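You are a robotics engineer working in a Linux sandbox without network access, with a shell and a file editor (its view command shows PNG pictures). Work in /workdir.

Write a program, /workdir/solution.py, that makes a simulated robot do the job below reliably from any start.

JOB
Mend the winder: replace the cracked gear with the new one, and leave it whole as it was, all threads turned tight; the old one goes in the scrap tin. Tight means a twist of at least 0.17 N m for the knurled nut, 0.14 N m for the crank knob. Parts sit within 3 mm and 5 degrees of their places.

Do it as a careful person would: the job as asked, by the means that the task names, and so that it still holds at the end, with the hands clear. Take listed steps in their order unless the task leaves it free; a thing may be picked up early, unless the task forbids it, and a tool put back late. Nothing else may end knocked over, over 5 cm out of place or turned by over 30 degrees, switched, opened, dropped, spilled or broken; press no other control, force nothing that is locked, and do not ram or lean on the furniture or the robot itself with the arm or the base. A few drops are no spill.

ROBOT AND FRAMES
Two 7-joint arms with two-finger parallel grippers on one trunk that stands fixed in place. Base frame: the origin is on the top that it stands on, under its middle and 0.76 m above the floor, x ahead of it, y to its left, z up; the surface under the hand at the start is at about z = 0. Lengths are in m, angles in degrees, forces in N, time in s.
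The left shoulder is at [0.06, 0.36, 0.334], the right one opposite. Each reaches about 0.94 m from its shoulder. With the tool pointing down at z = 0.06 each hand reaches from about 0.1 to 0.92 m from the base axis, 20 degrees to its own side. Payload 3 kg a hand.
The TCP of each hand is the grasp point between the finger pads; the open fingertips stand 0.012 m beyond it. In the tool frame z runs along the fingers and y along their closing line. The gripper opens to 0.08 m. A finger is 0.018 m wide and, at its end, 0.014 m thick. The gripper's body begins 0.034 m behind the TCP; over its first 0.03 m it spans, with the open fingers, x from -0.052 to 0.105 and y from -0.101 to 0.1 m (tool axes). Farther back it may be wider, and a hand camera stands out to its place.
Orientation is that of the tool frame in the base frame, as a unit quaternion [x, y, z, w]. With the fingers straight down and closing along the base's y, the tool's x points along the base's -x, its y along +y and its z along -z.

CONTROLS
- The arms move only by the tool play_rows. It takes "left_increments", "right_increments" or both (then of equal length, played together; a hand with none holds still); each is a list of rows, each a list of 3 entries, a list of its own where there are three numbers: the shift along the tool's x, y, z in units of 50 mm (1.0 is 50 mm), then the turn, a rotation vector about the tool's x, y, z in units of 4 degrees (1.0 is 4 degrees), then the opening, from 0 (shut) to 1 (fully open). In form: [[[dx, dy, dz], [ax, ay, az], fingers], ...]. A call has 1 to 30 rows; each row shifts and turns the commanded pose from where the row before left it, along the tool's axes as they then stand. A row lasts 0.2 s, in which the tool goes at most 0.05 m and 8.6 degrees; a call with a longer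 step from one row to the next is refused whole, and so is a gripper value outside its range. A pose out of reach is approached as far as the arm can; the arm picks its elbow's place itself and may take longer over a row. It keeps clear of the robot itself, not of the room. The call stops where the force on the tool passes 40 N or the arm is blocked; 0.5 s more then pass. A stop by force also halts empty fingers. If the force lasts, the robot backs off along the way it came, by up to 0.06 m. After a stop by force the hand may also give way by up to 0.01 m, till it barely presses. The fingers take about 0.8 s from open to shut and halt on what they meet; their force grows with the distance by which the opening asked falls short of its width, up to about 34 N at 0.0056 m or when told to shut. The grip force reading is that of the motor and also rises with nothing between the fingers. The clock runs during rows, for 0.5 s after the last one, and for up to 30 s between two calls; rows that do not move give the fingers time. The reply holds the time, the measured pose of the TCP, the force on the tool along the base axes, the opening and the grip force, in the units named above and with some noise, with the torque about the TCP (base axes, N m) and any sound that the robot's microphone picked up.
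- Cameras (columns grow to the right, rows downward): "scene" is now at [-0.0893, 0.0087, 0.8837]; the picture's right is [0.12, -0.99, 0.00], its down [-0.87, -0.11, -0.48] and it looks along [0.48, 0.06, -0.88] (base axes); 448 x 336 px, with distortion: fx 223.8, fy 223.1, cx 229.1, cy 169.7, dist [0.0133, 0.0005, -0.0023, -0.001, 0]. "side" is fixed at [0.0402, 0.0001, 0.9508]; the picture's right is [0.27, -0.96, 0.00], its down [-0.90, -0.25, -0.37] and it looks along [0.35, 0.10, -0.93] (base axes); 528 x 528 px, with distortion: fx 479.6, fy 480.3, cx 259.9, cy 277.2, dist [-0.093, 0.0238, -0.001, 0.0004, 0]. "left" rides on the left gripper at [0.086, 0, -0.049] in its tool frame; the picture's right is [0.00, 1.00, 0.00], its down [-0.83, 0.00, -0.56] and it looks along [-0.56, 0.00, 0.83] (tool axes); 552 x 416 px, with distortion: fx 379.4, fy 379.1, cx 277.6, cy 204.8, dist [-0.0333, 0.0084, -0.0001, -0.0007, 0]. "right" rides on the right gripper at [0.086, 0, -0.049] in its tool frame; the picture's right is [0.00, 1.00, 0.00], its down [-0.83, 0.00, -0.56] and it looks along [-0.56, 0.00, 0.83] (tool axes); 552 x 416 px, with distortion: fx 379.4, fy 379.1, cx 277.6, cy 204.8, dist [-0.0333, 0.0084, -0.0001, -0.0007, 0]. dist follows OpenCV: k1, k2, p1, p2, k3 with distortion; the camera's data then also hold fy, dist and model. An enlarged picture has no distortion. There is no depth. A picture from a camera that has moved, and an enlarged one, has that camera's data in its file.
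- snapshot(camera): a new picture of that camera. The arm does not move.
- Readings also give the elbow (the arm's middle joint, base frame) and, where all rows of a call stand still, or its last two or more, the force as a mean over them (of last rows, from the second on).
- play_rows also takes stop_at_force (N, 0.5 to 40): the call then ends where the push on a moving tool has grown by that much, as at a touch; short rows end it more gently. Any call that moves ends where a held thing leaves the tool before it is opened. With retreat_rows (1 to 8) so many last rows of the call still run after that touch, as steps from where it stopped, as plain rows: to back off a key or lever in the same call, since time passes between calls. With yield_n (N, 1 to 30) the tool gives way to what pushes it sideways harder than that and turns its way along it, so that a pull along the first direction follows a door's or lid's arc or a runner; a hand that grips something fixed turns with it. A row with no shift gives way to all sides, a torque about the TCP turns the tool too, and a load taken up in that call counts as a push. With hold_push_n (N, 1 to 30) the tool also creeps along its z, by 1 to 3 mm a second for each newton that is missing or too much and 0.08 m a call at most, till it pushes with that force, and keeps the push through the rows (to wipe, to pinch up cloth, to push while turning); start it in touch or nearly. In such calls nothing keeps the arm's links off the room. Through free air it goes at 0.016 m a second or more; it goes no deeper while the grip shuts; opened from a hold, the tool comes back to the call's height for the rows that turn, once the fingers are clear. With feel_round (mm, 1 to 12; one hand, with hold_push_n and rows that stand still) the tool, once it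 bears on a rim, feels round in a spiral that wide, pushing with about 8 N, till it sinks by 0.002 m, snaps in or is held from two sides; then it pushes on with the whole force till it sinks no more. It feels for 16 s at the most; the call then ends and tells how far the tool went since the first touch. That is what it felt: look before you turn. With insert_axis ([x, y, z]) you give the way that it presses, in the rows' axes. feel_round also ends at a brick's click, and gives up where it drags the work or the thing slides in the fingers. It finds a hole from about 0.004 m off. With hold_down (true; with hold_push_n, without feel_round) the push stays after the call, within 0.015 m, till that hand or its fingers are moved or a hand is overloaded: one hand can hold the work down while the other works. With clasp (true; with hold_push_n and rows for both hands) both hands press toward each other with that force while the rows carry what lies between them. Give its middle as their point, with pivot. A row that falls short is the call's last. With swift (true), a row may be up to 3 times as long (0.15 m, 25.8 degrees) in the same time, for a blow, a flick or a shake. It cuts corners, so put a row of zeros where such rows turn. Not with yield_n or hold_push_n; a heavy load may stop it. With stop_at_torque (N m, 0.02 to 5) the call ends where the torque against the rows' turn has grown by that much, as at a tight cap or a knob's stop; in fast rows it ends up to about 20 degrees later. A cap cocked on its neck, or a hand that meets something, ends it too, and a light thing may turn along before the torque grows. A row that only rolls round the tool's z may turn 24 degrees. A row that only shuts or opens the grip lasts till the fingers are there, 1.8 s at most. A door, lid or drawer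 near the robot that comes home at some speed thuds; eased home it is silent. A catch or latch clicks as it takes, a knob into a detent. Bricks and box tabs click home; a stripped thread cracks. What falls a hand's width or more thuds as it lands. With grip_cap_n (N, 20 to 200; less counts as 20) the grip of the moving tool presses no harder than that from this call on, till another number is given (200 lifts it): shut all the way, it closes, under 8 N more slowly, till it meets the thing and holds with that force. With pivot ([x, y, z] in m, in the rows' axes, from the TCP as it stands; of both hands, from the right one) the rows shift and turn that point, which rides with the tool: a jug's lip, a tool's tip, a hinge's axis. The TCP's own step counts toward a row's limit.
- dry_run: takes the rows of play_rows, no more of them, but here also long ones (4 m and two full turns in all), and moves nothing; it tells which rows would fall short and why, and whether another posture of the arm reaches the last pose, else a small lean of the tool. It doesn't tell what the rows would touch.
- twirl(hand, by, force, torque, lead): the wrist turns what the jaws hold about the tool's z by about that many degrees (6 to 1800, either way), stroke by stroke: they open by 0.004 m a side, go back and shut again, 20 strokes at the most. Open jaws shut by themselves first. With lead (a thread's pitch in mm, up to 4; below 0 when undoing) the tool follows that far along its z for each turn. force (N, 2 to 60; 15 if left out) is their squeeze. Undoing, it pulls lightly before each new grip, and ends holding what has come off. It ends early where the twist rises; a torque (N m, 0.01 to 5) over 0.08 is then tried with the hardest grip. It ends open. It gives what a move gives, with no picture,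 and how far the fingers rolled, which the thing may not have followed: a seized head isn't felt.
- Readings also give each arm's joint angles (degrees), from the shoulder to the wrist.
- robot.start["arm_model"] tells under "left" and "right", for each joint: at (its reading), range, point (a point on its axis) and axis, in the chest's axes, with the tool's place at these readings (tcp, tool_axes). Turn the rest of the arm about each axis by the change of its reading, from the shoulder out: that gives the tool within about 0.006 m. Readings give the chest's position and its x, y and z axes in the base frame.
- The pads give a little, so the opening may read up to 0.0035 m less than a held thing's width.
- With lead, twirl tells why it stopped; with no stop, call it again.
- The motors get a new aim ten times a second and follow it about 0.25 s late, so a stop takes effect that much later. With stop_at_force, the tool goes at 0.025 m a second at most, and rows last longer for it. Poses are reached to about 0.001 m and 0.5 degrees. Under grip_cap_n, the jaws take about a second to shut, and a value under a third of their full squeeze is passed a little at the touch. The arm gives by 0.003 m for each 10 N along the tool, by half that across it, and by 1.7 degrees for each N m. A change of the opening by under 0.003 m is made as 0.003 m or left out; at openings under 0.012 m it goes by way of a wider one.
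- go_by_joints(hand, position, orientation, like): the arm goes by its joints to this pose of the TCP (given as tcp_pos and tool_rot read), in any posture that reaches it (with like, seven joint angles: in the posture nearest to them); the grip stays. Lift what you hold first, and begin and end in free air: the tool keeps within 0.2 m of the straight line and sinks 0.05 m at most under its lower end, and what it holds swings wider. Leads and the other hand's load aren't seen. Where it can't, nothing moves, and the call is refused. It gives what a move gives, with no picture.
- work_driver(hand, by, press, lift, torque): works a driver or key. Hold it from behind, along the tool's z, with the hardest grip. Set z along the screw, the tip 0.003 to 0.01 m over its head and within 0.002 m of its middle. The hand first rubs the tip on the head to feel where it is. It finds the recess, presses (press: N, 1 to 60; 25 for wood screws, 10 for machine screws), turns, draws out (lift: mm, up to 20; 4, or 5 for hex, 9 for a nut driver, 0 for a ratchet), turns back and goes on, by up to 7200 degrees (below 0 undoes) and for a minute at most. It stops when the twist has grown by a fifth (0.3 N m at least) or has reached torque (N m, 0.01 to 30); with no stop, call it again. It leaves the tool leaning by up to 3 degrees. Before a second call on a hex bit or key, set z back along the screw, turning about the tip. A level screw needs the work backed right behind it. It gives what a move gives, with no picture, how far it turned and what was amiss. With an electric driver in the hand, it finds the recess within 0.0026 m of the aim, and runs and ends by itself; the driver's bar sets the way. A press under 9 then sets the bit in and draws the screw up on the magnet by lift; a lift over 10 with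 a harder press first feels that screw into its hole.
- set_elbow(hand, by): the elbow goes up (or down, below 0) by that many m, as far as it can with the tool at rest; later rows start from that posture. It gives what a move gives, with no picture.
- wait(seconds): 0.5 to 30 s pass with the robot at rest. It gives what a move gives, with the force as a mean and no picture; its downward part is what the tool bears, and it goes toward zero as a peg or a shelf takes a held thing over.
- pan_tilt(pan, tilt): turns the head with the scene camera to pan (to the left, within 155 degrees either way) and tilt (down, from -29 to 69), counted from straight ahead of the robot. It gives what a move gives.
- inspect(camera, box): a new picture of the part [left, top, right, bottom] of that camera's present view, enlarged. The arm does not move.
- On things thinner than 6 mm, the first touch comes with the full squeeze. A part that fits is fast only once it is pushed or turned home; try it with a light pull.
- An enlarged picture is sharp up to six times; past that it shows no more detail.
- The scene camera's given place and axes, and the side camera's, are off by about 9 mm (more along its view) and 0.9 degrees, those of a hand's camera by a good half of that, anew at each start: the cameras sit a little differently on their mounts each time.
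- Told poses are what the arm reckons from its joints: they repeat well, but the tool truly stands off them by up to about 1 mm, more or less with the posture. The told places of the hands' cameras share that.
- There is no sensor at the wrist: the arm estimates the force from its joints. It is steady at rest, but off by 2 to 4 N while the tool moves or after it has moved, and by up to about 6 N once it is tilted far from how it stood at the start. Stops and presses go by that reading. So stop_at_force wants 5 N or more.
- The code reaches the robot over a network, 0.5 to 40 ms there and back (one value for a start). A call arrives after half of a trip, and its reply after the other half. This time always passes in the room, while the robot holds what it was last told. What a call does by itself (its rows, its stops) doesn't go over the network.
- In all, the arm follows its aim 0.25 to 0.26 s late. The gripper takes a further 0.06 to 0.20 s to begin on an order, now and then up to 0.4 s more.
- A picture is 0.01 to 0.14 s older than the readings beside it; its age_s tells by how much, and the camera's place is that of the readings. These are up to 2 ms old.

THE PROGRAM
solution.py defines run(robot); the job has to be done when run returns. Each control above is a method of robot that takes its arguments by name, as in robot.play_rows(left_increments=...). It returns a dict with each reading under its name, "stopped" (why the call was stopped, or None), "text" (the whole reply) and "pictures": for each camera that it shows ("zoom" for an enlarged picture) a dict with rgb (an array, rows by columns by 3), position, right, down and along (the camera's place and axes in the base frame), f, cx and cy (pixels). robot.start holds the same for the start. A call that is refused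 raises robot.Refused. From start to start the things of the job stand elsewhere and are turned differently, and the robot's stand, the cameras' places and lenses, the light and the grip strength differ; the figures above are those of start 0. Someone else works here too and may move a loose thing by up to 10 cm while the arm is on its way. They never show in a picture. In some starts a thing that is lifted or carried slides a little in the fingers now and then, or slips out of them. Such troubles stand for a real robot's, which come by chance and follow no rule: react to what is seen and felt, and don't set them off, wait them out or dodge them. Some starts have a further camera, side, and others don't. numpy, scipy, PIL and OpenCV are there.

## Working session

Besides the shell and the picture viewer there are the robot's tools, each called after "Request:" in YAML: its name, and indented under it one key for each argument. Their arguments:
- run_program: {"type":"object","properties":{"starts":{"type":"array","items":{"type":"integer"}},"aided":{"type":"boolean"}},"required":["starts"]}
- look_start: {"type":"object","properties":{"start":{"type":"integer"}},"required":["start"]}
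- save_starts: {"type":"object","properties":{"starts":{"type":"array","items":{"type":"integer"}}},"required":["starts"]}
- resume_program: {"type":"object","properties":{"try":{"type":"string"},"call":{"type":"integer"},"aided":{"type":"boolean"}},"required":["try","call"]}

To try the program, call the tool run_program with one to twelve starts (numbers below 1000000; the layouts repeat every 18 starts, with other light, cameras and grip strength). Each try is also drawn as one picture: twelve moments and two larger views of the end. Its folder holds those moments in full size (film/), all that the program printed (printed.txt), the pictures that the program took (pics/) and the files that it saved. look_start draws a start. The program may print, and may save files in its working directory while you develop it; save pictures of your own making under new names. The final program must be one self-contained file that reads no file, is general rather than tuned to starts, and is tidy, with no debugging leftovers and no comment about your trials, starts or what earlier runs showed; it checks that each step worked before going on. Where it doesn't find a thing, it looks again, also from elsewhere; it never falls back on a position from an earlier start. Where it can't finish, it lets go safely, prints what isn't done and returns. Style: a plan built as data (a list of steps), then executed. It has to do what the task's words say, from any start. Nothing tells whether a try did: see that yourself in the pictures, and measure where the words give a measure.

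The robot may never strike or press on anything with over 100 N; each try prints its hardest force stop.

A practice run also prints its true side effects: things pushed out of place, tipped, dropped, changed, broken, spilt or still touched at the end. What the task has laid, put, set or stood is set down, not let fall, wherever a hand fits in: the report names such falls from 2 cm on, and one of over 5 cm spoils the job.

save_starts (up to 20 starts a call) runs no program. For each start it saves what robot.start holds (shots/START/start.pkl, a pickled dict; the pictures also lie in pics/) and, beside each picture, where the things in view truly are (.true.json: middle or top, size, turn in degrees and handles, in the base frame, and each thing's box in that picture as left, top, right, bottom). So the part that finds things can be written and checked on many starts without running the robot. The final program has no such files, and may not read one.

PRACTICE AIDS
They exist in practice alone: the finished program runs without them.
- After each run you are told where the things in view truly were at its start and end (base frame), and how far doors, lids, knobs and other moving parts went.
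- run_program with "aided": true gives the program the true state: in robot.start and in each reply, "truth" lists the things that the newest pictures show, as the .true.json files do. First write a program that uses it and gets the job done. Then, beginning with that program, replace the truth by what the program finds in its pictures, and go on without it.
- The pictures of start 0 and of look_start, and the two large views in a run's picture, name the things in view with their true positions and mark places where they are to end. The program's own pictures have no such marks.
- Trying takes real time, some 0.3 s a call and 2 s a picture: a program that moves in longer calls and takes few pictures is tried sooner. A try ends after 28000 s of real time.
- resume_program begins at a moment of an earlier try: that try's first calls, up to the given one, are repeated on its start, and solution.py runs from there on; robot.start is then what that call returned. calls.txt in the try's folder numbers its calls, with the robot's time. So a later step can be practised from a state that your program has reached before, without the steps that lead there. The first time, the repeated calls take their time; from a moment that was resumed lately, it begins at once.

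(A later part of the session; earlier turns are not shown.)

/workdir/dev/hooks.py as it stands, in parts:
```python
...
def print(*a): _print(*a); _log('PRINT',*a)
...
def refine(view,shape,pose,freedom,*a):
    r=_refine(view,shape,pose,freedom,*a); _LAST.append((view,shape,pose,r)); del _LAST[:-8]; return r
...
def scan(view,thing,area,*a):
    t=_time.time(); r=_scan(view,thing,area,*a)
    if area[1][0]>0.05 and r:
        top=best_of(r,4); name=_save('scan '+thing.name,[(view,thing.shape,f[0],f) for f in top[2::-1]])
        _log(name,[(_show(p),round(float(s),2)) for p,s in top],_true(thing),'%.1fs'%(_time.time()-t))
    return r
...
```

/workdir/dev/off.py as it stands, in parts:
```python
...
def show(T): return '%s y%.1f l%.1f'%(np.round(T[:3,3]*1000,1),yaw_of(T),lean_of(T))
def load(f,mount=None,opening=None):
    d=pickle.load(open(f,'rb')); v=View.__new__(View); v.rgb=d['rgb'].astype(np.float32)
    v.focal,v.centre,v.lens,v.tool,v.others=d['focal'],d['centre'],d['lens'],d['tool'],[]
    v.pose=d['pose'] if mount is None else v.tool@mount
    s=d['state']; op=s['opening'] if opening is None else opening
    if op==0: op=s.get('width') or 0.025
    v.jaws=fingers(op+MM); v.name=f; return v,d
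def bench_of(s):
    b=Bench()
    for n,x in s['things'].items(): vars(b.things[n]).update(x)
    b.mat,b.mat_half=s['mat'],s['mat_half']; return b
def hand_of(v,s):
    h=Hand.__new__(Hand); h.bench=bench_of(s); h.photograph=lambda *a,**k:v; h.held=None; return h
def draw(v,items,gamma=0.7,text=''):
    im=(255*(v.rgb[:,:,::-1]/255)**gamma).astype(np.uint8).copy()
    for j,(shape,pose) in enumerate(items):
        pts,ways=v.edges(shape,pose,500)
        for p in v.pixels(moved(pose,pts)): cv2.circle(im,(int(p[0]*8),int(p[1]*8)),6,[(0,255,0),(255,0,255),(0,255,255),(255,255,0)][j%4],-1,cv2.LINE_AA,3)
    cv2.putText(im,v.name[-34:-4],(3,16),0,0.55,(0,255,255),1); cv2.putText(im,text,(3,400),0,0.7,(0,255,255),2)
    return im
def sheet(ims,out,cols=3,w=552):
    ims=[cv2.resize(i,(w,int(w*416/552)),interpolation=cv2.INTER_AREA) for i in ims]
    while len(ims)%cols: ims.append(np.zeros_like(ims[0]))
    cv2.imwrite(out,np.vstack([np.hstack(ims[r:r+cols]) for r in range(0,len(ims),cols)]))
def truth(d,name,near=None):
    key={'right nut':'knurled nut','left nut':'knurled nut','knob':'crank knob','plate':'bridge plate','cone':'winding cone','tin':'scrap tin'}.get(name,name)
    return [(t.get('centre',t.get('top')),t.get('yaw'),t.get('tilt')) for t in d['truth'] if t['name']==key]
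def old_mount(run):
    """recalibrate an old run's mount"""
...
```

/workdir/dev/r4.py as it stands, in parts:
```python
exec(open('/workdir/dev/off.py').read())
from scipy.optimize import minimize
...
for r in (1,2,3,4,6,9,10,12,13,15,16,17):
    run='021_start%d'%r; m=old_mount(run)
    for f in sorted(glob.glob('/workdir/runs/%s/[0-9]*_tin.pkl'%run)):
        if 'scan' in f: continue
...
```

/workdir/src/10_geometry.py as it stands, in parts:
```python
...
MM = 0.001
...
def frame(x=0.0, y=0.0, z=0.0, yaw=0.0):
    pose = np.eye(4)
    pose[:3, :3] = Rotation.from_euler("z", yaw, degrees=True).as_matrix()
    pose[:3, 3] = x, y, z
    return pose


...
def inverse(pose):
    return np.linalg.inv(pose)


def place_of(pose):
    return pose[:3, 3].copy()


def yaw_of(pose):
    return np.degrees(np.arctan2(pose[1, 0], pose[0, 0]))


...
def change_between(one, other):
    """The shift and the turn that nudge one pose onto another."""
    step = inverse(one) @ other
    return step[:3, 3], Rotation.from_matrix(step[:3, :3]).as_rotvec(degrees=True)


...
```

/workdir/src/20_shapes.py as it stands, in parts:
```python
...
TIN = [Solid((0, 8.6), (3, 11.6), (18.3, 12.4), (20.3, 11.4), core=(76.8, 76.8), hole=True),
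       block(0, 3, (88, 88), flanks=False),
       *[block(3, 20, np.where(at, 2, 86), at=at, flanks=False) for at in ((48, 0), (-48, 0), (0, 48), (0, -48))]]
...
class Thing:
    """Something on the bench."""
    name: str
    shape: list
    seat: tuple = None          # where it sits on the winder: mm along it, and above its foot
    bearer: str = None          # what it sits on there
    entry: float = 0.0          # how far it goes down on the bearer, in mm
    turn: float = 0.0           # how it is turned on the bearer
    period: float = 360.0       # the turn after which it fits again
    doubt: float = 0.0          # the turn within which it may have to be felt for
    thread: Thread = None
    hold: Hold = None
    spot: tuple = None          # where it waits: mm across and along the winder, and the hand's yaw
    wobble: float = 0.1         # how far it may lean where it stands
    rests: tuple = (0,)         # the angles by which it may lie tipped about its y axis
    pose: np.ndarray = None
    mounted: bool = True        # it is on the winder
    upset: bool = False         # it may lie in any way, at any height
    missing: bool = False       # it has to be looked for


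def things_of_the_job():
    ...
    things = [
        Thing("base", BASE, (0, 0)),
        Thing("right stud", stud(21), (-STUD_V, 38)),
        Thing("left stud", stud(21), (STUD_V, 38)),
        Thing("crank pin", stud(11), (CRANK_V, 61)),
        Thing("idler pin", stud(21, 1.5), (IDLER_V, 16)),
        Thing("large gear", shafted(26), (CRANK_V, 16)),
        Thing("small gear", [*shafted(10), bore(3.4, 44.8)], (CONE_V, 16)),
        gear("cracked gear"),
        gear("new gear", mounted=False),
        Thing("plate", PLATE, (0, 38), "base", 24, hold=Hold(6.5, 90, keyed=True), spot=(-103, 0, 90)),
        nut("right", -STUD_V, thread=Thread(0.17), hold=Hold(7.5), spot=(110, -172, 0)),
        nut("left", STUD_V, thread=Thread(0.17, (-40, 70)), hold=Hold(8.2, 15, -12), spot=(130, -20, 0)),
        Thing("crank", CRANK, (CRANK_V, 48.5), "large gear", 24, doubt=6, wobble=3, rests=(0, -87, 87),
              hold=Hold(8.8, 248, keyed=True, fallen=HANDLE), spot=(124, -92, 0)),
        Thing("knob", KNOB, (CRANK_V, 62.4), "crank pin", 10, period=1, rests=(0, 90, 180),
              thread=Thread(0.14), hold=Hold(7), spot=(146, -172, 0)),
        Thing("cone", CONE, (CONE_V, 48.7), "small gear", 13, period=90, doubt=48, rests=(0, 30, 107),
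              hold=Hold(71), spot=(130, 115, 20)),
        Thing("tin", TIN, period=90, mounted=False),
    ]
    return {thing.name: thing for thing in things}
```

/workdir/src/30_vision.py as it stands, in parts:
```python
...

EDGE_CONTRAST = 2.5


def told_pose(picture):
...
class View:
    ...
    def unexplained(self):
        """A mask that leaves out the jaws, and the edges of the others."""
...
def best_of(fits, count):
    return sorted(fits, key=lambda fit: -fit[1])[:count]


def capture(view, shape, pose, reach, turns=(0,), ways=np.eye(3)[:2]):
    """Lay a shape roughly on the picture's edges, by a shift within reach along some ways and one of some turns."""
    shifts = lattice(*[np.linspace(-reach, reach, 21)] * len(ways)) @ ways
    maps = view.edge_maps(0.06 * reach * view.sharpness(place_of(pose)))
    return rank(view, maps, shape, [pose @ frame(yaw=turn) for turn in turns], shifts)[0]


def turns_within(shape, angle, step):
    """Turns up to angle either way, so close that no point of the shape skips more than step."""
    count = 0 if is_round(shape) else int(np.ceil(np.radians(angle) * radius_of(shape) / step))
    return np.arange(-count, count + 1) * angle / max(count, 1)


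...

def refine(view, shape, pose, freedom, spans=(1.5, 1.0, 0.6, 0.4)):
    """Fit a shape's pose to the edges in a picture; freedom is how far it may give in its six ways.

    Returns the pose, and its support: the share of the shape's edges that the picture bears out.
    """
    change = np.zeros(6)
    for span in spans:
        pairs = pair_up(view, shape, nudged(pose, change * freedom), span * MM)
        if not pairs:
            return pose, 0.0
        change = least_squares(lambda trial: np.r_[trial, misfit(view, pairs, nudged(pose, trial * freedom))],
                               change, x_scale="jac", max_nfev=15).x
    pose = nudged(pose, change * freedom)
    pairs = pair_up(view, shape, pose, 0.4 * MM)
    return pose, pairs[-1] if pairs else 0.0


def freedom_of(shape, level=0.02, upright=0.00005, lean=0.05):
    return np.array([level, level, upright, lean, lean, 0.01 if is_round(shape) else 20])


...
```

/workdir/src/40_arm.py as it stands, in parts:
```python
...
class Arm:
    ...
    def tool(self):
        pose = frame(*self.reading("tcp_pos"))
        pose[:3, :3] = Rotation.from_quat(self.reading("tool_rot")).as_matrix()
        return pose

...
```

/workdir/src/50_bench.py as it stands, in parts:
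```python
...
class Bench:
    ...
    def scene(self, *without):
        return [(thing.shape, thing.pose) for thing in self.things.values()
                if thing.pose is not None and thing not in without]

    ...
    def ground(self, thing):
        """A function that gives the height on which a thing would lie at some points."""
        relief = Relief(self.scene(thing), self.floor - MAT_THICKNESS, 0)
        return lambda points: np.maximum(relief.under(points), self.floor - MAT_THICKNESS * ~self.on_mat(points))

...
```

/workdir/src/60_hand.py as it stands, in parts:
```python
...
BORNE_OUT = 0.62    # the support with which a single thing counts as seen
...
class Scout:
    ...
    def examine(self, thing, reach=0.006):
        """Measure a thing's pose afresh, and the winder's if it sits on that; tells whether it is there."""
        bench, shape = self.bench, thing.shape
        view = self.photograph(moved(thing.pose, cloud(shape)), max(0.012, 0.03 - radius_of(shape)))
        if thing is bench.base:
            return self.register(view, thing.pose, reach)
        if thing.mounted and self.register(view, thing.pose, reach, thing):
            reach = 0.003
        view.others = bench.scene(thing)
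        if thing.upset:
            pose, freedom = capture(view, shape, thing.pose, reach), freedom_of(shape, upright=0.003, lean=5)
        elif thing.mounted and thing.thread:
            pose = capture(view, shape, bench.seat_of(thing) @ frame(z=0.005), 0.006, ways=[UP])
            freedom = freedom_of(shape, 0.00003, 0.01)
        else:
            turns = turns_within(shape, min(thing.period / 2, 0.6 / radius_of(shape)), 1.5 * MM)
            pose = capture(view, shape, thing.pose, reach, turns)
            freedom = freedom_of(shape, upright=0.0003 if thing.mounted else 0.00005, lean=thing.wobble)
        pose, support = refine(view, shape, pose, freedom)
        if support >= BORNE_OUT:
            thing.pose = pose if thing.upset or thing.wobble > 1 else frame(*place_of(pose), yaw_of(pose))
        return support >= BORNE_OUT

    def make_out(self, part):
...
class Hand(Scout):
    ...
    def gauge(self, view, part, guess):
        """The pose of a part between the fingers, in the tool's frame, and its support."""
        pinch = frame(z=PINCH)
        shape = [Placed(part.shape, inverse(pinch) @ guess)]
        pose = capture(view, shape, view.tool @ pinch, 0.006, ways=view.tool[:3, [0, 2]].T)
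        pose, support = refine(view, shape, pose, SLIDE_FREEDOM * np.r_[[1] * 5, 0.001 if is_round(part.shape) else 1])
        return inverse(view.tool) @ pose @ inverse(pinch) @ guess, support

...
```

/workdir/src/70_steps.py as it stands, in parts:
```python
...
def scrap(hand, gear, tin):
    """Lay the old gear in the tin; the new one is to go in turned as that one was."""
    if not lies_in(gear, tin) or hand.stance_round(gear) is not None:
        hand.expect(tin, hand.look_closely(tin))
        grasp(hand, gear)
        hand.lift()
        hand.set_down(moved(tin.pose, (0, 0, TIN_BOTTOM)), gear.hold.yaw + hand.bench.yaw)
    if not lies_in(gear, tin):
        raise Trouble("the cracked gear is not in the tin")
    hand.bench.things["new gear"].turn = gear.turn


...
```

View /tmp/m.png

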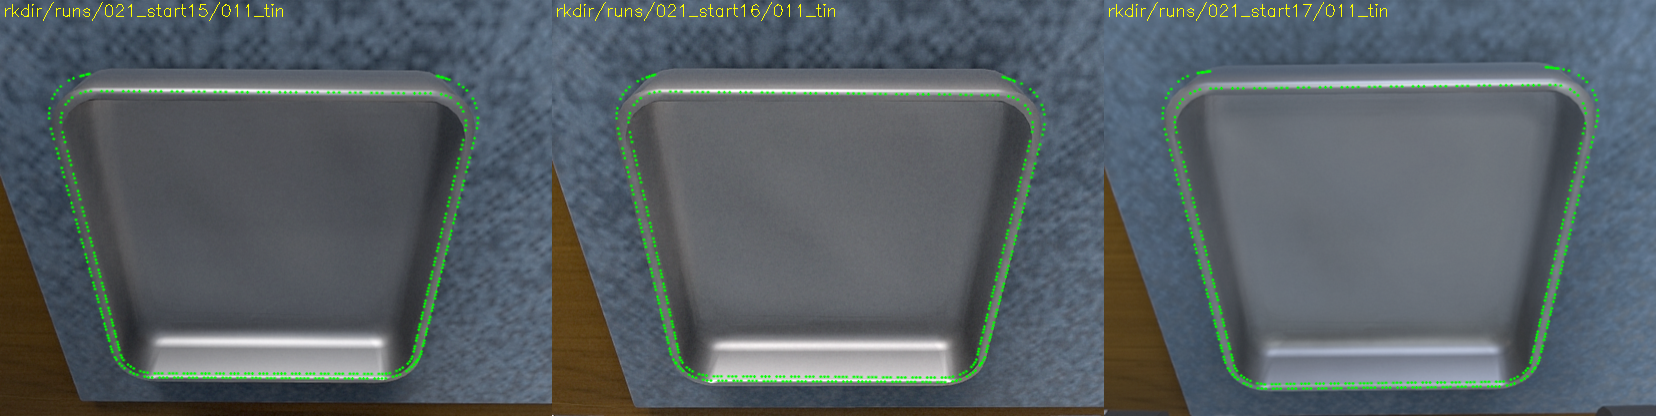

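```bash
cd /workdir && cat > dev/r5.py <<'EOF'
exec(open('/workdir/dev/off.py').read())
for r in sys.argv[1:]:
    run='021_start'+r; m=old_mount(run)
    f=[f for f in sorted(glob.glob('/workdir/runs/%s/[0-9]*_tin.pkl'%run)) if 'scan' not in f][0]
    v,d=load(f,m); b=bench_of(d['state']); tr=truth(d,'tin'); p=frame(tr[0][0][0],tr[0][0][1],b.floor,0); out=[]
    for q in (p,p@frame(.02,.02,0,30),p@frame(-.02,.02,0,45),p@frame(-.025,-.025,0,0)):
        c=capture(v,TIN,q,0.012,turns_within(TIN,8.8,1.5*MM)); out.append('%.2f/%.2f'%(refine(v,TIN,c,freedom_of(TIN))[1],refine(v,TIN,c,freedom_of(TIN,upright=.0003),(3,2,1.5,1,.6,.4))[1]))
    print(run,out)
    for name in ('tin','new gear'):
        f=sorted(glob.glob('/workdir/runs/%s/[0-9]*_scan_%s.pkl'%(run,name.replace(' ','_'))))[0]
        v,d=load(f,m,0.08); b=bench_of(d['state']); t=b.things[name]; t.pose=None; v.others=b.scene(t); t0=time.time()
        r=scan(v,t,(b.mat@frame(x=-0.03),b.mat_half+[0.08,0.1]),b.ground(t))
        print('   ',name,[(show(p)[:-5],round(float(s),2)) for p,s in best_of(r,3)],truth(d,name)[:1],'%.1fs'%(time.time()-t0))
EOF
(python3 dev/r5.py 1 2 3 4 6 9 > /tmp/a.txt 2>&1 & python3 dev/r5.py 10 12 13 15 16 17 > /tmp/b.txt 2>&1; wait); cat /tmp/a.txt /tmp/b.txt | tr -s ' '
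```

```text
021_start1 ['0.71/0.72', '0.25/0.22', '0.22/0.24', '0.25/0.28']
 tin [('[395.7 -96.2 7.6] y0.0', 0.5), ('[ 227.7 -124.2 7.6] y0.0', 0.27), ('[297.7 -26.2 7.6] y0.0', 0.26)] [([0.395, -0.095, 0.012], -90.0, None)] 1.9s
 new gear [('[244.5 -69.4 7.6] y0.0', 0.48), ('[229.1 -87.9 7.6] y0.0', 0.25), ('[ 247.6 -100.2 7.6] y0.0', 0.22)] [([0.245, -0.07, 0.018], -90.0, 0)] 1.7s
021_start2 ['0.84/0.94', '0.41/0.43', '0.40/0.42', '0.54/0.55']
 tin [('[ 444.4 -146.6 8.5] y0.0', 0.47), ('[ 346.7 -175.7 8.5] y0.0', 0.36), ('[604.6 -81.7 0.5] y0.0', 0.31)] [([0.445, -0.145, 0.012], -90.0, None)] 1.8s
 new gear [('[ 293.7 -117.6 8.5] y0.0', 0.44), ('[592. -95.6 0.5] y0.0', 0.32), ('[ 278.5 -136.3 8.5] y0.0', 0.3)] [([0.295, -0.12, 0.018], -90.0, 0)] 1.5s
021_start3 ['0.70/0.91', '0.34/0.35', '0.40/0.42', '0.57/0.57']
 tin [('[ 445.2 -196.7 8.1] y0.0', 0.47), ('[ 347.5 -225.6 8.1] y0.0', 0.32), ('[ 346.6 -127.6 8.1] y0.0', 0.25)] [([0.445, -0.195, 0.012], -90.0, None)] 1.7s
 new gear [('[ 294.7 -170.4 8.1] y0.0', 0.46), ('[ 279.4 -186. 8.1] y17.1', 0.28), ('[ 310.3 -194.9 8.1] y17.1', 0.26)] [([0.295, -0.17, 0.018], -90.0, 0)] 1.3s
021_start4 ['0.93/0.95', '0.37/0.35', '0.39/0.38', '0.38/0.42']
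 tin [('[395.1 -91.3 8.5] y0.0', 0.5), ('[ 297.4 -127.2 8.5] y0.0', 0.32), ('[ 228.1 -211.7 0.5] y9.0', 0.25)] [([0.395, -0.095, 0.012], -90.0, None)] 1.8s
 new gear [('[244.6 -69.7 8.5] y0.0', 0.47), ('[229.4 -85.2 8.5] y0.0', 0.26), ('[539.8 -39.6 0.5] y17.1', 0.24)] [([0.245, -0.07, 0.018], -90.0, 0)] 1.5s
021_start6 ['0.83/0.86', '0.29/0.30', '0.29/0.40', '0.54/0.56']
 tin [('[443.7 -95.4 8.4] y0.0', 0.48), ('[ 345.7 -123.4 8.4] y0.0', 0.32), ('[478.7 9.6 8.4] y0.0', 0.27)] [([0.445, -0.095, 0.012], -90.0, None)] 1.9s
 new gear [('[293.3 -68.6 8.4] y0.0', 0.42), ('[281. -87.1 8.4] y0.0', 0.28), ('[582.6 -50.2 0.4] y17.1', 0.25)] [([0.295, -0.07, 0.018], -90.0, 0)] 1.6s
021_start9 ['0.86/0.87', '0.33/0.32', '0.30/0.30', '0.40/0.45']
 tin [('[447. -95.1 8.2] y0.0', 0.42), ('[ 342.6 -125.2 8.2] y0.0', 0.28), ('[ 274.3 -210.5 0.2] y0.0', 0.26)] [([0.445, -0.095, 0.012], -90.0, None)] 1.8s
 new gear [('[293.1 -71.3 8.2] y0.0', 0.43), ('[287. -71.5 8.2] y17.1', 0.28), ('[594. -34.6 0.2] y0.0', 0.28)] [([0.295, -0.07, 0.018], -90.0, 0)] 1.5s
021_start10 ['0.55/0.57', '0.54/0.55', '0.47/0.48', '0.48/0.53']
 tin [('[444.4 -96.9 8.3] y0.0', 0.51), ('[ 276. -122.3 8.3] y0.0', 0.3), ('[ 274.7 -206.3 0.3] y0.0', 0.3)] [([0.445, -0.095, 0.012], -90.0, None)] 1.8s
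 new gear [('[293.6 -70. 8.3] y0.0', 0.46), ('[278. -85.1 8.3] y0.0', 0.28), ('[308.6 -94.8 8.3] y17.1', 0.28)] [([0.295, -0.07, 0.018], -90.0, 0)] 1.4s
021_start12 ['0.68/0.94', '0.38/0.34', '0.44/0.42', '0.39/0.44']
 tin [('[ 448.8 -194.2 7.8] y0.0', 0.46), ('[ 344. -223.2 7.8] y0.0', 0.28), ('[ 350.1 -125.2 7.8] y0.0', 0.24)] [([0.445, -0.195, 0.012], -90.0, None)] 1.7s
 new gear [('[ 294.3 -168.9 7.8] y0.0', 0.45), ('[ 282.1 -187.5 7.8] y0.0', 0.26), ('[ 577.2 -150.8 -0.2] y0.0', 0.23)] [([0.295, -0.17, 0.018], -90.0, 0)] 1.4s
021_start13 ['0.95/0.95', '0.34/0.32', '0.37/0.42', '0.44/0.47']
 tin [('[ 443.2 -191.8 8.1] y0.0', 0.42), ('[ 345.5 -227.6 8.1] y0.0', 0.3), ('[ 344.7 -129.6 8.1] y0.0', 0.26)] [([0.445, -0.195, 0.012], -90.0, None)] 1.8s
 new gear [('[ 295.8 -169.3 8.1] y0.0', 0.41), ('[ 280.6 -187.9 8.1] y0.0', 0.27), ('[ 308.3 -196.9 8.1] y0.0', 0.25)] [([0.295, -0.17, 0.018], -90.0, 0)] 1.5s
021_start15 ['0.69/0.93', '0.38/0.37', '0.39/0.39', '0.41/0.47']
 tin [('[ 446.7 -193.1 7.8] y0.0', 0.45), ('[ 349.6 -223.9 7.8] y0.0', 0.29), ('[ 551.1 -169.2 -0.2] y0.0', 0.28)] [([0.445, -0.195, 0.012], -90.0, None)] 1.8s
 new gear [('[ 295.7 -170.5 7.8] y0.0', 0.46), ('[ 280.8 -186.3 7.8] y17.1', 0.28), ('[ 594.8 -186.8 -0.2] y0.0', 0.28)] [([0.295, -0.17, 0.018], -90.0, 0)] 1.4s
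021_start16 ['0.73/0.89', '0.43/0.45', '0.47/0.44', '0.53/0.57']
 tin [('[445. -93.8 8. ] y0.0', 0.5), ('[ 277.1 -122.4 8. ] y0.0', 0.27), ('[543. -93.4 -0. ] y0.0', 0.25)] [([0.445, -0.095, 0.012], -90.0, None)] 1.9s
 new gear [('[296.9 -70.6 8. ] y0.0', 0.44), ('[278.4 -86.1 8. ] y0.0', 0.28), ('[586. -32.6 -0. ] y17.1', 0.27)] [([0.295, -0.07, 0.018], -90.0, 0)] 1.6s
021_start17 ['0.64/0.93', '0.23/0.28', '0.33/0.29', '0.31/0.35']
 tin [('[ 441.8 -243.5 7.6] y0.0', 0.5), ('[ 273.3 -276. 7.6] y0.0', 0.29), ('[ 344.8 -179.1 7.6] y0.0', 0.27)] [([0.445, -0.245, 0.012], -90.0, None)] 1.9s
 new gear [('[ 294.1 -220.6 7.6] y0.0', 0.48), ('[ 275.4 -235.7 7.6] y0.0', 0.27), ('[ 583.8 -191.2 -0.4] y17.1', 0.25)] [([0.295, -0.22, 0.018], -90.0, 0)] 1.5s
```

```bash
cd /workdir && python3 - <<'EOF'
def sub(path, old, new, count=1):
    s=open(path).read()
    assert s.count(old)==1, (path, old, s.count(old))
    open(path,'w').write(s.replace(old,new))
sub('src/20_shapes.py','''    rests: tuple = (0,) ''','''    soft: bool = False          # its edges are rounded and faint
    rests: tuple = (0,) ''')
sub('src/20_shapes.py','''Thing("tin", TIN, period=90, mounted=False)''','''Thing("tin", TIN, period=90, soft=True, mounted=False)''')
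sub('src/30_vision.py','''EDGE_CONTRAST = 2.5
''','''EDGE_CONTRAST = 2.5
SPANS = 1.5, 1.0, 0.6, 0.4      # how far a fit reaches for edges, round by round, in mm
''')
sub('src/30_vision.py','''spans=(1.5, 1.0, 0.6, 0.4)''','''spans=SPANS''')
sub('src/60_hand.py','''            freedom = freedom_of(shape, upright=0.0003 if thing.mounted else 0.00005, lean=thing.wobble)
        pose, support = refine(view, shape, pose, freedom)
        if support >= BORNE_OUT:
            thing.pose = pose if thing.upset or thing.wobble > 1 else frame(*place_of(pose), yaw_of(pose))
        return support >= BORNE_OUT
''','''            freedom = freedom_of(shape, upright=0.0003 if thing.mounted or thing.soft else 0.00005, lean=thing.wobble)
        pose, support = refine(view, shape, pose, freedom, (3, 2, *SPANS) if thing.soft else SPANS)
        if support < BORNE_OUT:
            return False
        if not (thing.mounted or thing.upset):
            pose[2, 3] = thing.pose[2, 3]
        thing.pose = pose if thing.upset or thing.wobble > 1 else frame(*place_of(pose), yaw_of(pose))
        return True
''')
EOF
cat > dev/r6.py <<'EOF'
exec(open('/workdir/dev/off.py').read())
W={'cone':.0354,'knob':.0238,'crank':.0302,'right nut':.0238,'left nut':.0238,'plate':.0357,'cracked gear':.02,'new gear':.02}
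only=sys.argv[1].split(',')
for r in sys.argv[2:]:
    run='021_start'+r; m=old_mount(run); seen=None
    for f in sorted(glob.glob('/workdir/runs/%s/[0-9]*_hand_*.pkl'%run)):
        name=os.path.basename(f)[9:-4].replace('_',' ')
        if only!=['all'] and name not in only: continue
        v,d=load(f,m,W[name]); s=d['state']; h=hand_of(v,s); part=h.bench.things[name]
        if s['held'] is None:
            g=inverse(v.tool)@part.pose; g[1,3]=0; seen,sup=h.gauge(v,part,g); sh,tu=change_between(g,seen); first='%s %s first %.2f %s %s'%(r,os.path.basename(f)[:-4],sup,sh*1e3,tu)
        else:
            s2,sup=h.gauge(v,part,seen); sh,tu=change_between(seen,s2); un=refine(v,part.shape,v.tool@seen,np.r_[[0.01*MM]*3,[0.01]*3],(0.4,))[1]
            slid=not(un>sup-0.05 or (np.linalg.norm(sh)<0.0008 and np.linalg.norm(tu)<1))
            print(first,'| %.2f un %.2f'%(sup,un),sh*1e3,tu,'SLID' if slid else '')
EOF
(python3 dev/r6.py knob 1 2 3 4 6 9 > /tmp/a.txt 2>&1 & python3 dev/r6.py knob 10 12 13 15 16 17 > /tmp/b.txt 2>&1; wait); cat /tmp/a.txt /tmp/b.txt | tr -s ' '
```

```text
1 019_hand_knob first 0.79 [-0.45 -0.56 0.86] [-0.57 0.05 0. ] | 0.93 un 0.93 [-0.03 -0.08 0.01] [-0.13 0.15 0. ] 
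1 074_hand_knob first 0.95 [-0.47 -0.57 0.94] [-0.07 0.1 0. ] | 0.93 un 0.94 [-0. -0.07 -0.03] [-0.09 -0.06 -0. ] 
2 019_hand_knob first 0.93 [0.29 0.52 0.09] [-0.13 -0.03 0. ] | 0.97 un 0.96 [0.04 0.04 0.06] [-0.04 0.09 0. ] 
2 074_hand_knob first 0.93 [0.67 1.28 0.15] [ 0.02 -0.06 -0. ] | 0.93 un 0.93 [-0.17 -0.25 -0.16] [-0.07 0.07 0. ] 
3 019_hand_knob first 0.90 [-0.19 -0.05 0.02] [ 0.46 -0.32 0. ] | 0.92 un 0.88 [0.36 0.79 0.87] [-1.13 0.59 0. ] 
3 074_hand_knob first 0.91 [-0.09 0.16 0.47] [-0.83 0.13 -0. ] | 0.87 un 0.86 [-0.16 -0.19 -0.18] [0.18 0.03 0. ] 
4 019_hand_knob first 0.94 [-0.13 0.42 -0.25] [-0.26 -0.55 -0. ] | 0.99 un 0.98 [0.02 0.01 0.04] [-0.1 0.02 0. ] 
4 074_hand_knob first 0.98 [-0.28 0.3 -0.68] [-0.48 -0.11 -0. ] | 0.99 un 0.99 [0.06 0.04 0.03] [-0.02 -0.12 -0. ] 
6 019_hand_knob first 0.86 [-0.15 -0.53 -0.44] [-1.04 0.5 0. ] | 0.87 un 0.88 [0.59 1.51 1.69] [-1.81 1.57 0.01] 
9 019_hand_knob first 0.88 [ 0.13 0.51 -0.65] [-0.32 0.32 0. ] | 0.92 un 0.91 [0.12 0.05 0.06] [-0.02 -0.06 -0. ] 
9 074_hand_knob first 0.87 [-0.26 -0.44 -0.23] [-0.07 -0.07 0. ] | 0.92 un 0.88 [-0.26 -0.41 -0.24] [-0.19 0.04 0. ] 
10 022_hand_knob first 0.94 [ 0.35 0.45 -0.97] [-0.16 -0.04 -0. ] | 0.97 un 0.97 [-0.08 -0.12 -0.04] [-0.14 0.16 0. ] 
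12 019_hand_knob first 0.95 [0.22 0.29 0.85] [-0.47 -0.08 0. ] | 0.95 un 0.93 [0.01 0.08 0.1 ] [-0.06 0.17 0. ] 
12 074_hand_knob first 0.94 [-0.04 -0.15 0.67] [-0.07 0.04 0. ] | 0.93 un 0.92 [-0.03 0.07 0.04] [0.06 0.13 0. ] 
13 019_hand_knob first 0.88 [ 0.14 0.78 -1.14] [-0.61 0.29 0. ] | 0.95 un 0.94 [ 0.03 -0.01 0.02] [-0.09 0.01 -0. ] 
13 074_hand_knob first 0.94 [-0.16 0.11 -0.44] [-0.09 -0.06 -0. ] | 0.94 un 0.95 [-0.05 -0.08 -0.06] [-0. 0.01 0. ] 
15 019_hand_knob first 0.93 [0.8 1.15 0.35] [-1. -0.05 -0. ] | 0.90 un 0.49 [-0.47 -0.4 -5.39] [ 0.6 -0.14 -0. ] SLID
15 074_hand_knob first 0.83 [1.31 2.84 3.53] [-2.98 2.3 -0.01] | 0.83 un 0.84 [0.15 0.22 0.79] [-1.58 0.91 -0.02] 
15 074_hand_knob first 0.83 [1.31 2.84 3.53] [-2.98 2.3 -0.01] | 0.81 un 0.85 [0.03 0.03 0.52] [-1.22 0.76 -0.02] 
15 080_hand_knob first 0.81 [0.89 1.83 2.46] [-2.28 1.52 0. ] | 0.86 un 0.83 [0.46 0.91 1.5 ] [-1.91 1.47 0.01] 
16 019_hand_knob first 0.98 [-0.02 -0.46 0.68] [-0.21 0.12 0. ] | 0.96 un 0.96 [0.03 0.08 0.05] [ 0.02 -0.03 -0. ] 
16 074_hand_knob first 0.98 [ 0.01 -0.29 0.45] [0.31 0.03 0. ] | 0.97 un 0.97 [-0.13 -0.26 -0.09] [-0.26 0.13 -0. ] 
17 019_hand_knob first 0.96 [ 0.44 0.96 -0.03] [-0.66 -0.22 0. ] | 0.97 un 0.95 [ 0.02 -0.07 0.03] [-0.19 0.02 0. ] 
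```

```bash
cd /workdir && (python3 dev/r6.py all 1 2 3 4 6 9 > /tmp/a.txt 2>&1 & python3 dev/r6.py all 10 12 13 15 16 17 > /tmp/b.txt 2>&1; wait); cat /tmp/a.txt /tmp/b.txt | tr -s ' ' | grep -E "SLID|Error|first 0\.[0-6]|\| 0\.[0-6]"; wc -l /tmp/a.txt /tmp/b.txt; grep -c SLID runs/021_*/log.txt | tr '\n' ' '
cat > dev/r7.py <<'EOF'
exec(open('/workdir/dev/off.py').read())
run,name=sys.argv[1:3]; m=old_mount(run) if run.startswith('021') else None; ims=[]
for f in sorted(glob.glob('/workdir/runs/%s/[0-9]*_scan_%s.pkl'%(run,name.replace(' ','_'))))[:int(sys.argv[3])]:
    v,d=load(f,m,0.08); b=bench_of(d['state']); t=b.things[name]; t.pose=None; t.upset=True; v.others=b.scene(t); t0=time.time()
    r=scan(v,t,(b.mat@frame(x=-0.03),b.mat_half+[0.08,0.1]),b.ground(t))
    print(os.path.basename(f),[(show(p),round(float(s),2)) for p,s in best_of(r,3)],truth(d,name)[-2:],'%.1fs'%(time.time()-t0))
    v.rgb*=(0.5+0.5*v.unexplained())[...,None]; ims.append(draw(v,[(t.shape,p) for p,s in best_of(r,3)]))
sheet(ims[:6],'/tmp/m_%s.png'%name.replace(' ','_'))
EOF
(python3 dev/r7.py 021_start10 "left nut" 8 > /tmp/a.txt 2>&1 & python3 dev/r7.py 019_start0 crank 4 > /tmp/b.txt 2>&1; wait); cat /tmp/a.txt /tmp/b.txt | tr -s ' '
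```

```text
9 040_hand_cracked_gear first 0.66 [ 0.09 1.01 -0.62] [ 0.42 0.08 -0.09] | 0.85 un 0.84 [-0.01 0.31 -0.23] [-0.21 0.12 0.17] 
10 026_hand_crank first 0.97 [ 0.04 0.45 -0.64] [-0.22 0.19 -0.4 ] | 0.94 un 0.53 [-0.04 -0.52 -0.29] [ 1.33 -1.57 3.97] SLID
15 019_hand_knob first 0.93 [0.8 1.15 0.35] [-1. -0.05 -0. ] | 0.90 un 0.49 [-0.47 -0.4 -5.39] [ 0.6 -0.14 -0. ] SLID
15 040_hand_cracked_gear first 0.67 [0.13 0.61 0.01] [ 0.49 0.14 -0.16] | 0.86 un 0.85 [ 0. 0.12 -0.11] [-0.27 0.01 -0.07] 
15 050_hand_plate first 1.00 [ 0.11 0.94 -0.26] [-0.03 0.03 -0.18] | 0.99 un 0.16 [ 0.05 -0.07 -3.59] [-0.13 -0.29 -0.02] SLID
16 027_hand_right_nut first 0.98 [ 0.03 -0.37 0.15] [-0.41 -0.11 -0. ] | 0.96 un 0.55 [-0.13 -0.19 -2.54] [-0.12 0.11 0. ] SLID
   72 /tmp/a.txt
   69 /tmp/b.txt
  141 total
runs/021_start1/log.txt:5 runs/021_start10/log.txt:3 runs/021_start12/log.txt:6 runs/021_start13/log.txt:3 runs/021_start15/log.txt:7 runs/021_start16/log.txt:4 runs/021_start17/log.txt:3 runs/021_start2/log.txt:5 runs/021_start3/log.txt:5 runs/021_start4/log.txt:5 runs/021_start6/log.txt:1 runs/021_start9/log.txt:6 035_scan_left_nut.pkl [('[578.1 -84.7 12.5] y74.5 l90.0', 0.45), ('[580.4 -85. 12.5] y-99.3 l90.0', 0.44), ('[418.8 259.5 20.5] y0.0 l90.0', 0.4)] [([0.21, 0.193, 0.012], -118.0, 33), ([0.461, 0.009, 0.014], -95.0, 0)] 30.0s
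038_scan_left_nut.pkl [('[217.6 192.1 12.5] y173.8 l90.0', 0.53), ('[207.8 194.7 0. ] y0.0 l0.0', 0.52), ('[583.7 128.9 12.5] y-99.3 l90.0', 0.43)] [([0.21, 0.193, 0.012], -118.0, 33), ([0.461, 0.009, 0.014], -95.0, 0)] 28.6s
041_scan_left_nut.pkl [('[ 319.2 -244.5 12.5] y-49.7 l90.0', 0.57), ('[ 379.9 -175.8 12.5] y86.9 l90.0', 0.57), ('[ 371.9 -163.8 12.5] y-86.9 l90.0', 0.56)] [([0.21, 0.193, 0.012], -118.0, 33), ([0.461, 0.009, 0.014], -95.0, 0)] 25.5s
044_scan_left_nut.pkl [('[582.4 131. 12.5] y-86.9 l90.0', 0.43), ('[569.9 331.7 12.5] y-49.7 l90.0', 0.43), ('[509.5 280.2 38.8] y136.6 l90.0', 0.41)] [([0.21, 0.193, 0.012], -118.0, 33), ([0.461, 0.009, 0.014], -95.0, 0)] 25.7s
047_scan_left_nut.pkl [('[587.1 339.2 12.5] y99.3 l90.0', 0.46), ('[323.9 70.9 36.6] y0.0 l90.0', 0.44), ('[296.2 94.9 20.5] y173.8 l90.0', 0.39)] [([0.21, 0.193, 0.012], -118.0, 33), ([0.461, 0.009, 0.014], -95.0, 0)] 24.0s
050_scan_left_nut.pkl [('[579.3 -84.9 12.5] y86.9 l90.0', 0.57), ('[ 281.5 -211. 12.5] y173.8 l90.0', 0.51), ('[580.6 -73. 12.5] y-99.3 l90.0', 0.51)] [([0.21, 0.193, 0.012], -118.0, 33), ([0.461, 0.009, 0.014], -95.0, 0)] 21.2s
053_scan_left_nut.pkl [('[219.4 190.8 12.5] y161.4 l90.0', 0.53), ('[209.8 194.7 0. ] y0.0 l0.0', 0.53), ('[489.6 -87.7 20.5] y0.0 l90.0', 0.45)] [([0.21, 0.193, 0.012], -118.0, 33), ([0.461, 0.009, 0.014], -95.0, 0)] 33.0s
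056_scan_left_nut.pkl [('[209.7 192.7 0. ] y0.0 l0.0', 0.53), ('[219.7 195.3 12.5] y-173.8 l90.0', 0.52), ('[218. 195.2 20.5] y12.4 l90.0', 0.42)] [([0.21, 0.193, 0.012], -118.0, 33), ([0.461, 0.009, 0.014], -95.0, 0)] 32.8s
078_scan_crank.pkl [('[608.5 74.3 16.3] y-77.1 l87.0', 0.3), ('[605.1 88.8 16.3] y-64.3 l87.0', 0.29), ('[492.7 116.1 24.3] y-64.3 l87.0', 0.29)] [([0.462, 0.128, 0.022], -155.0, 88)] 13.3s
081_scan_crank.pkl [('[ 596.8 -134.6 16.3] y-90.0 l87.0', 0.31), ('[ 337.8 -176.6 24.3] y-90.0 l87.0', 0.28), ('[ 577.1 -134.6 16.3] y90.0 l87.0', 0.28)] [([0.462, 0.128, 0.022], -155.0, 88)] 11.6s
084_scan_crank.pkl [('[582.7 277.4 16.3] y115.7 l87.0', 0.29), ('[492.7 116.1 24.3] y-64.3 l87.0', 0.28), ('[618.7 291.1 16.3] y-64.3 l87.0', 0.27)] [([0.462, 0.128, 0.022], -155.0, 88)] 13.2s
086_scan_crank.pkl [('[603.8 73.8 16.3] y-90.0 l87.0', 0.3), ('[604.9 56.7 16.3] y-102.9 l87.0', 0.28), ('[589.9 193.9 16.3] y-25.7 l87.0', 0.28)] [([0.462, 0.128, 0.022], -155.0, 88)] 10.0s
```

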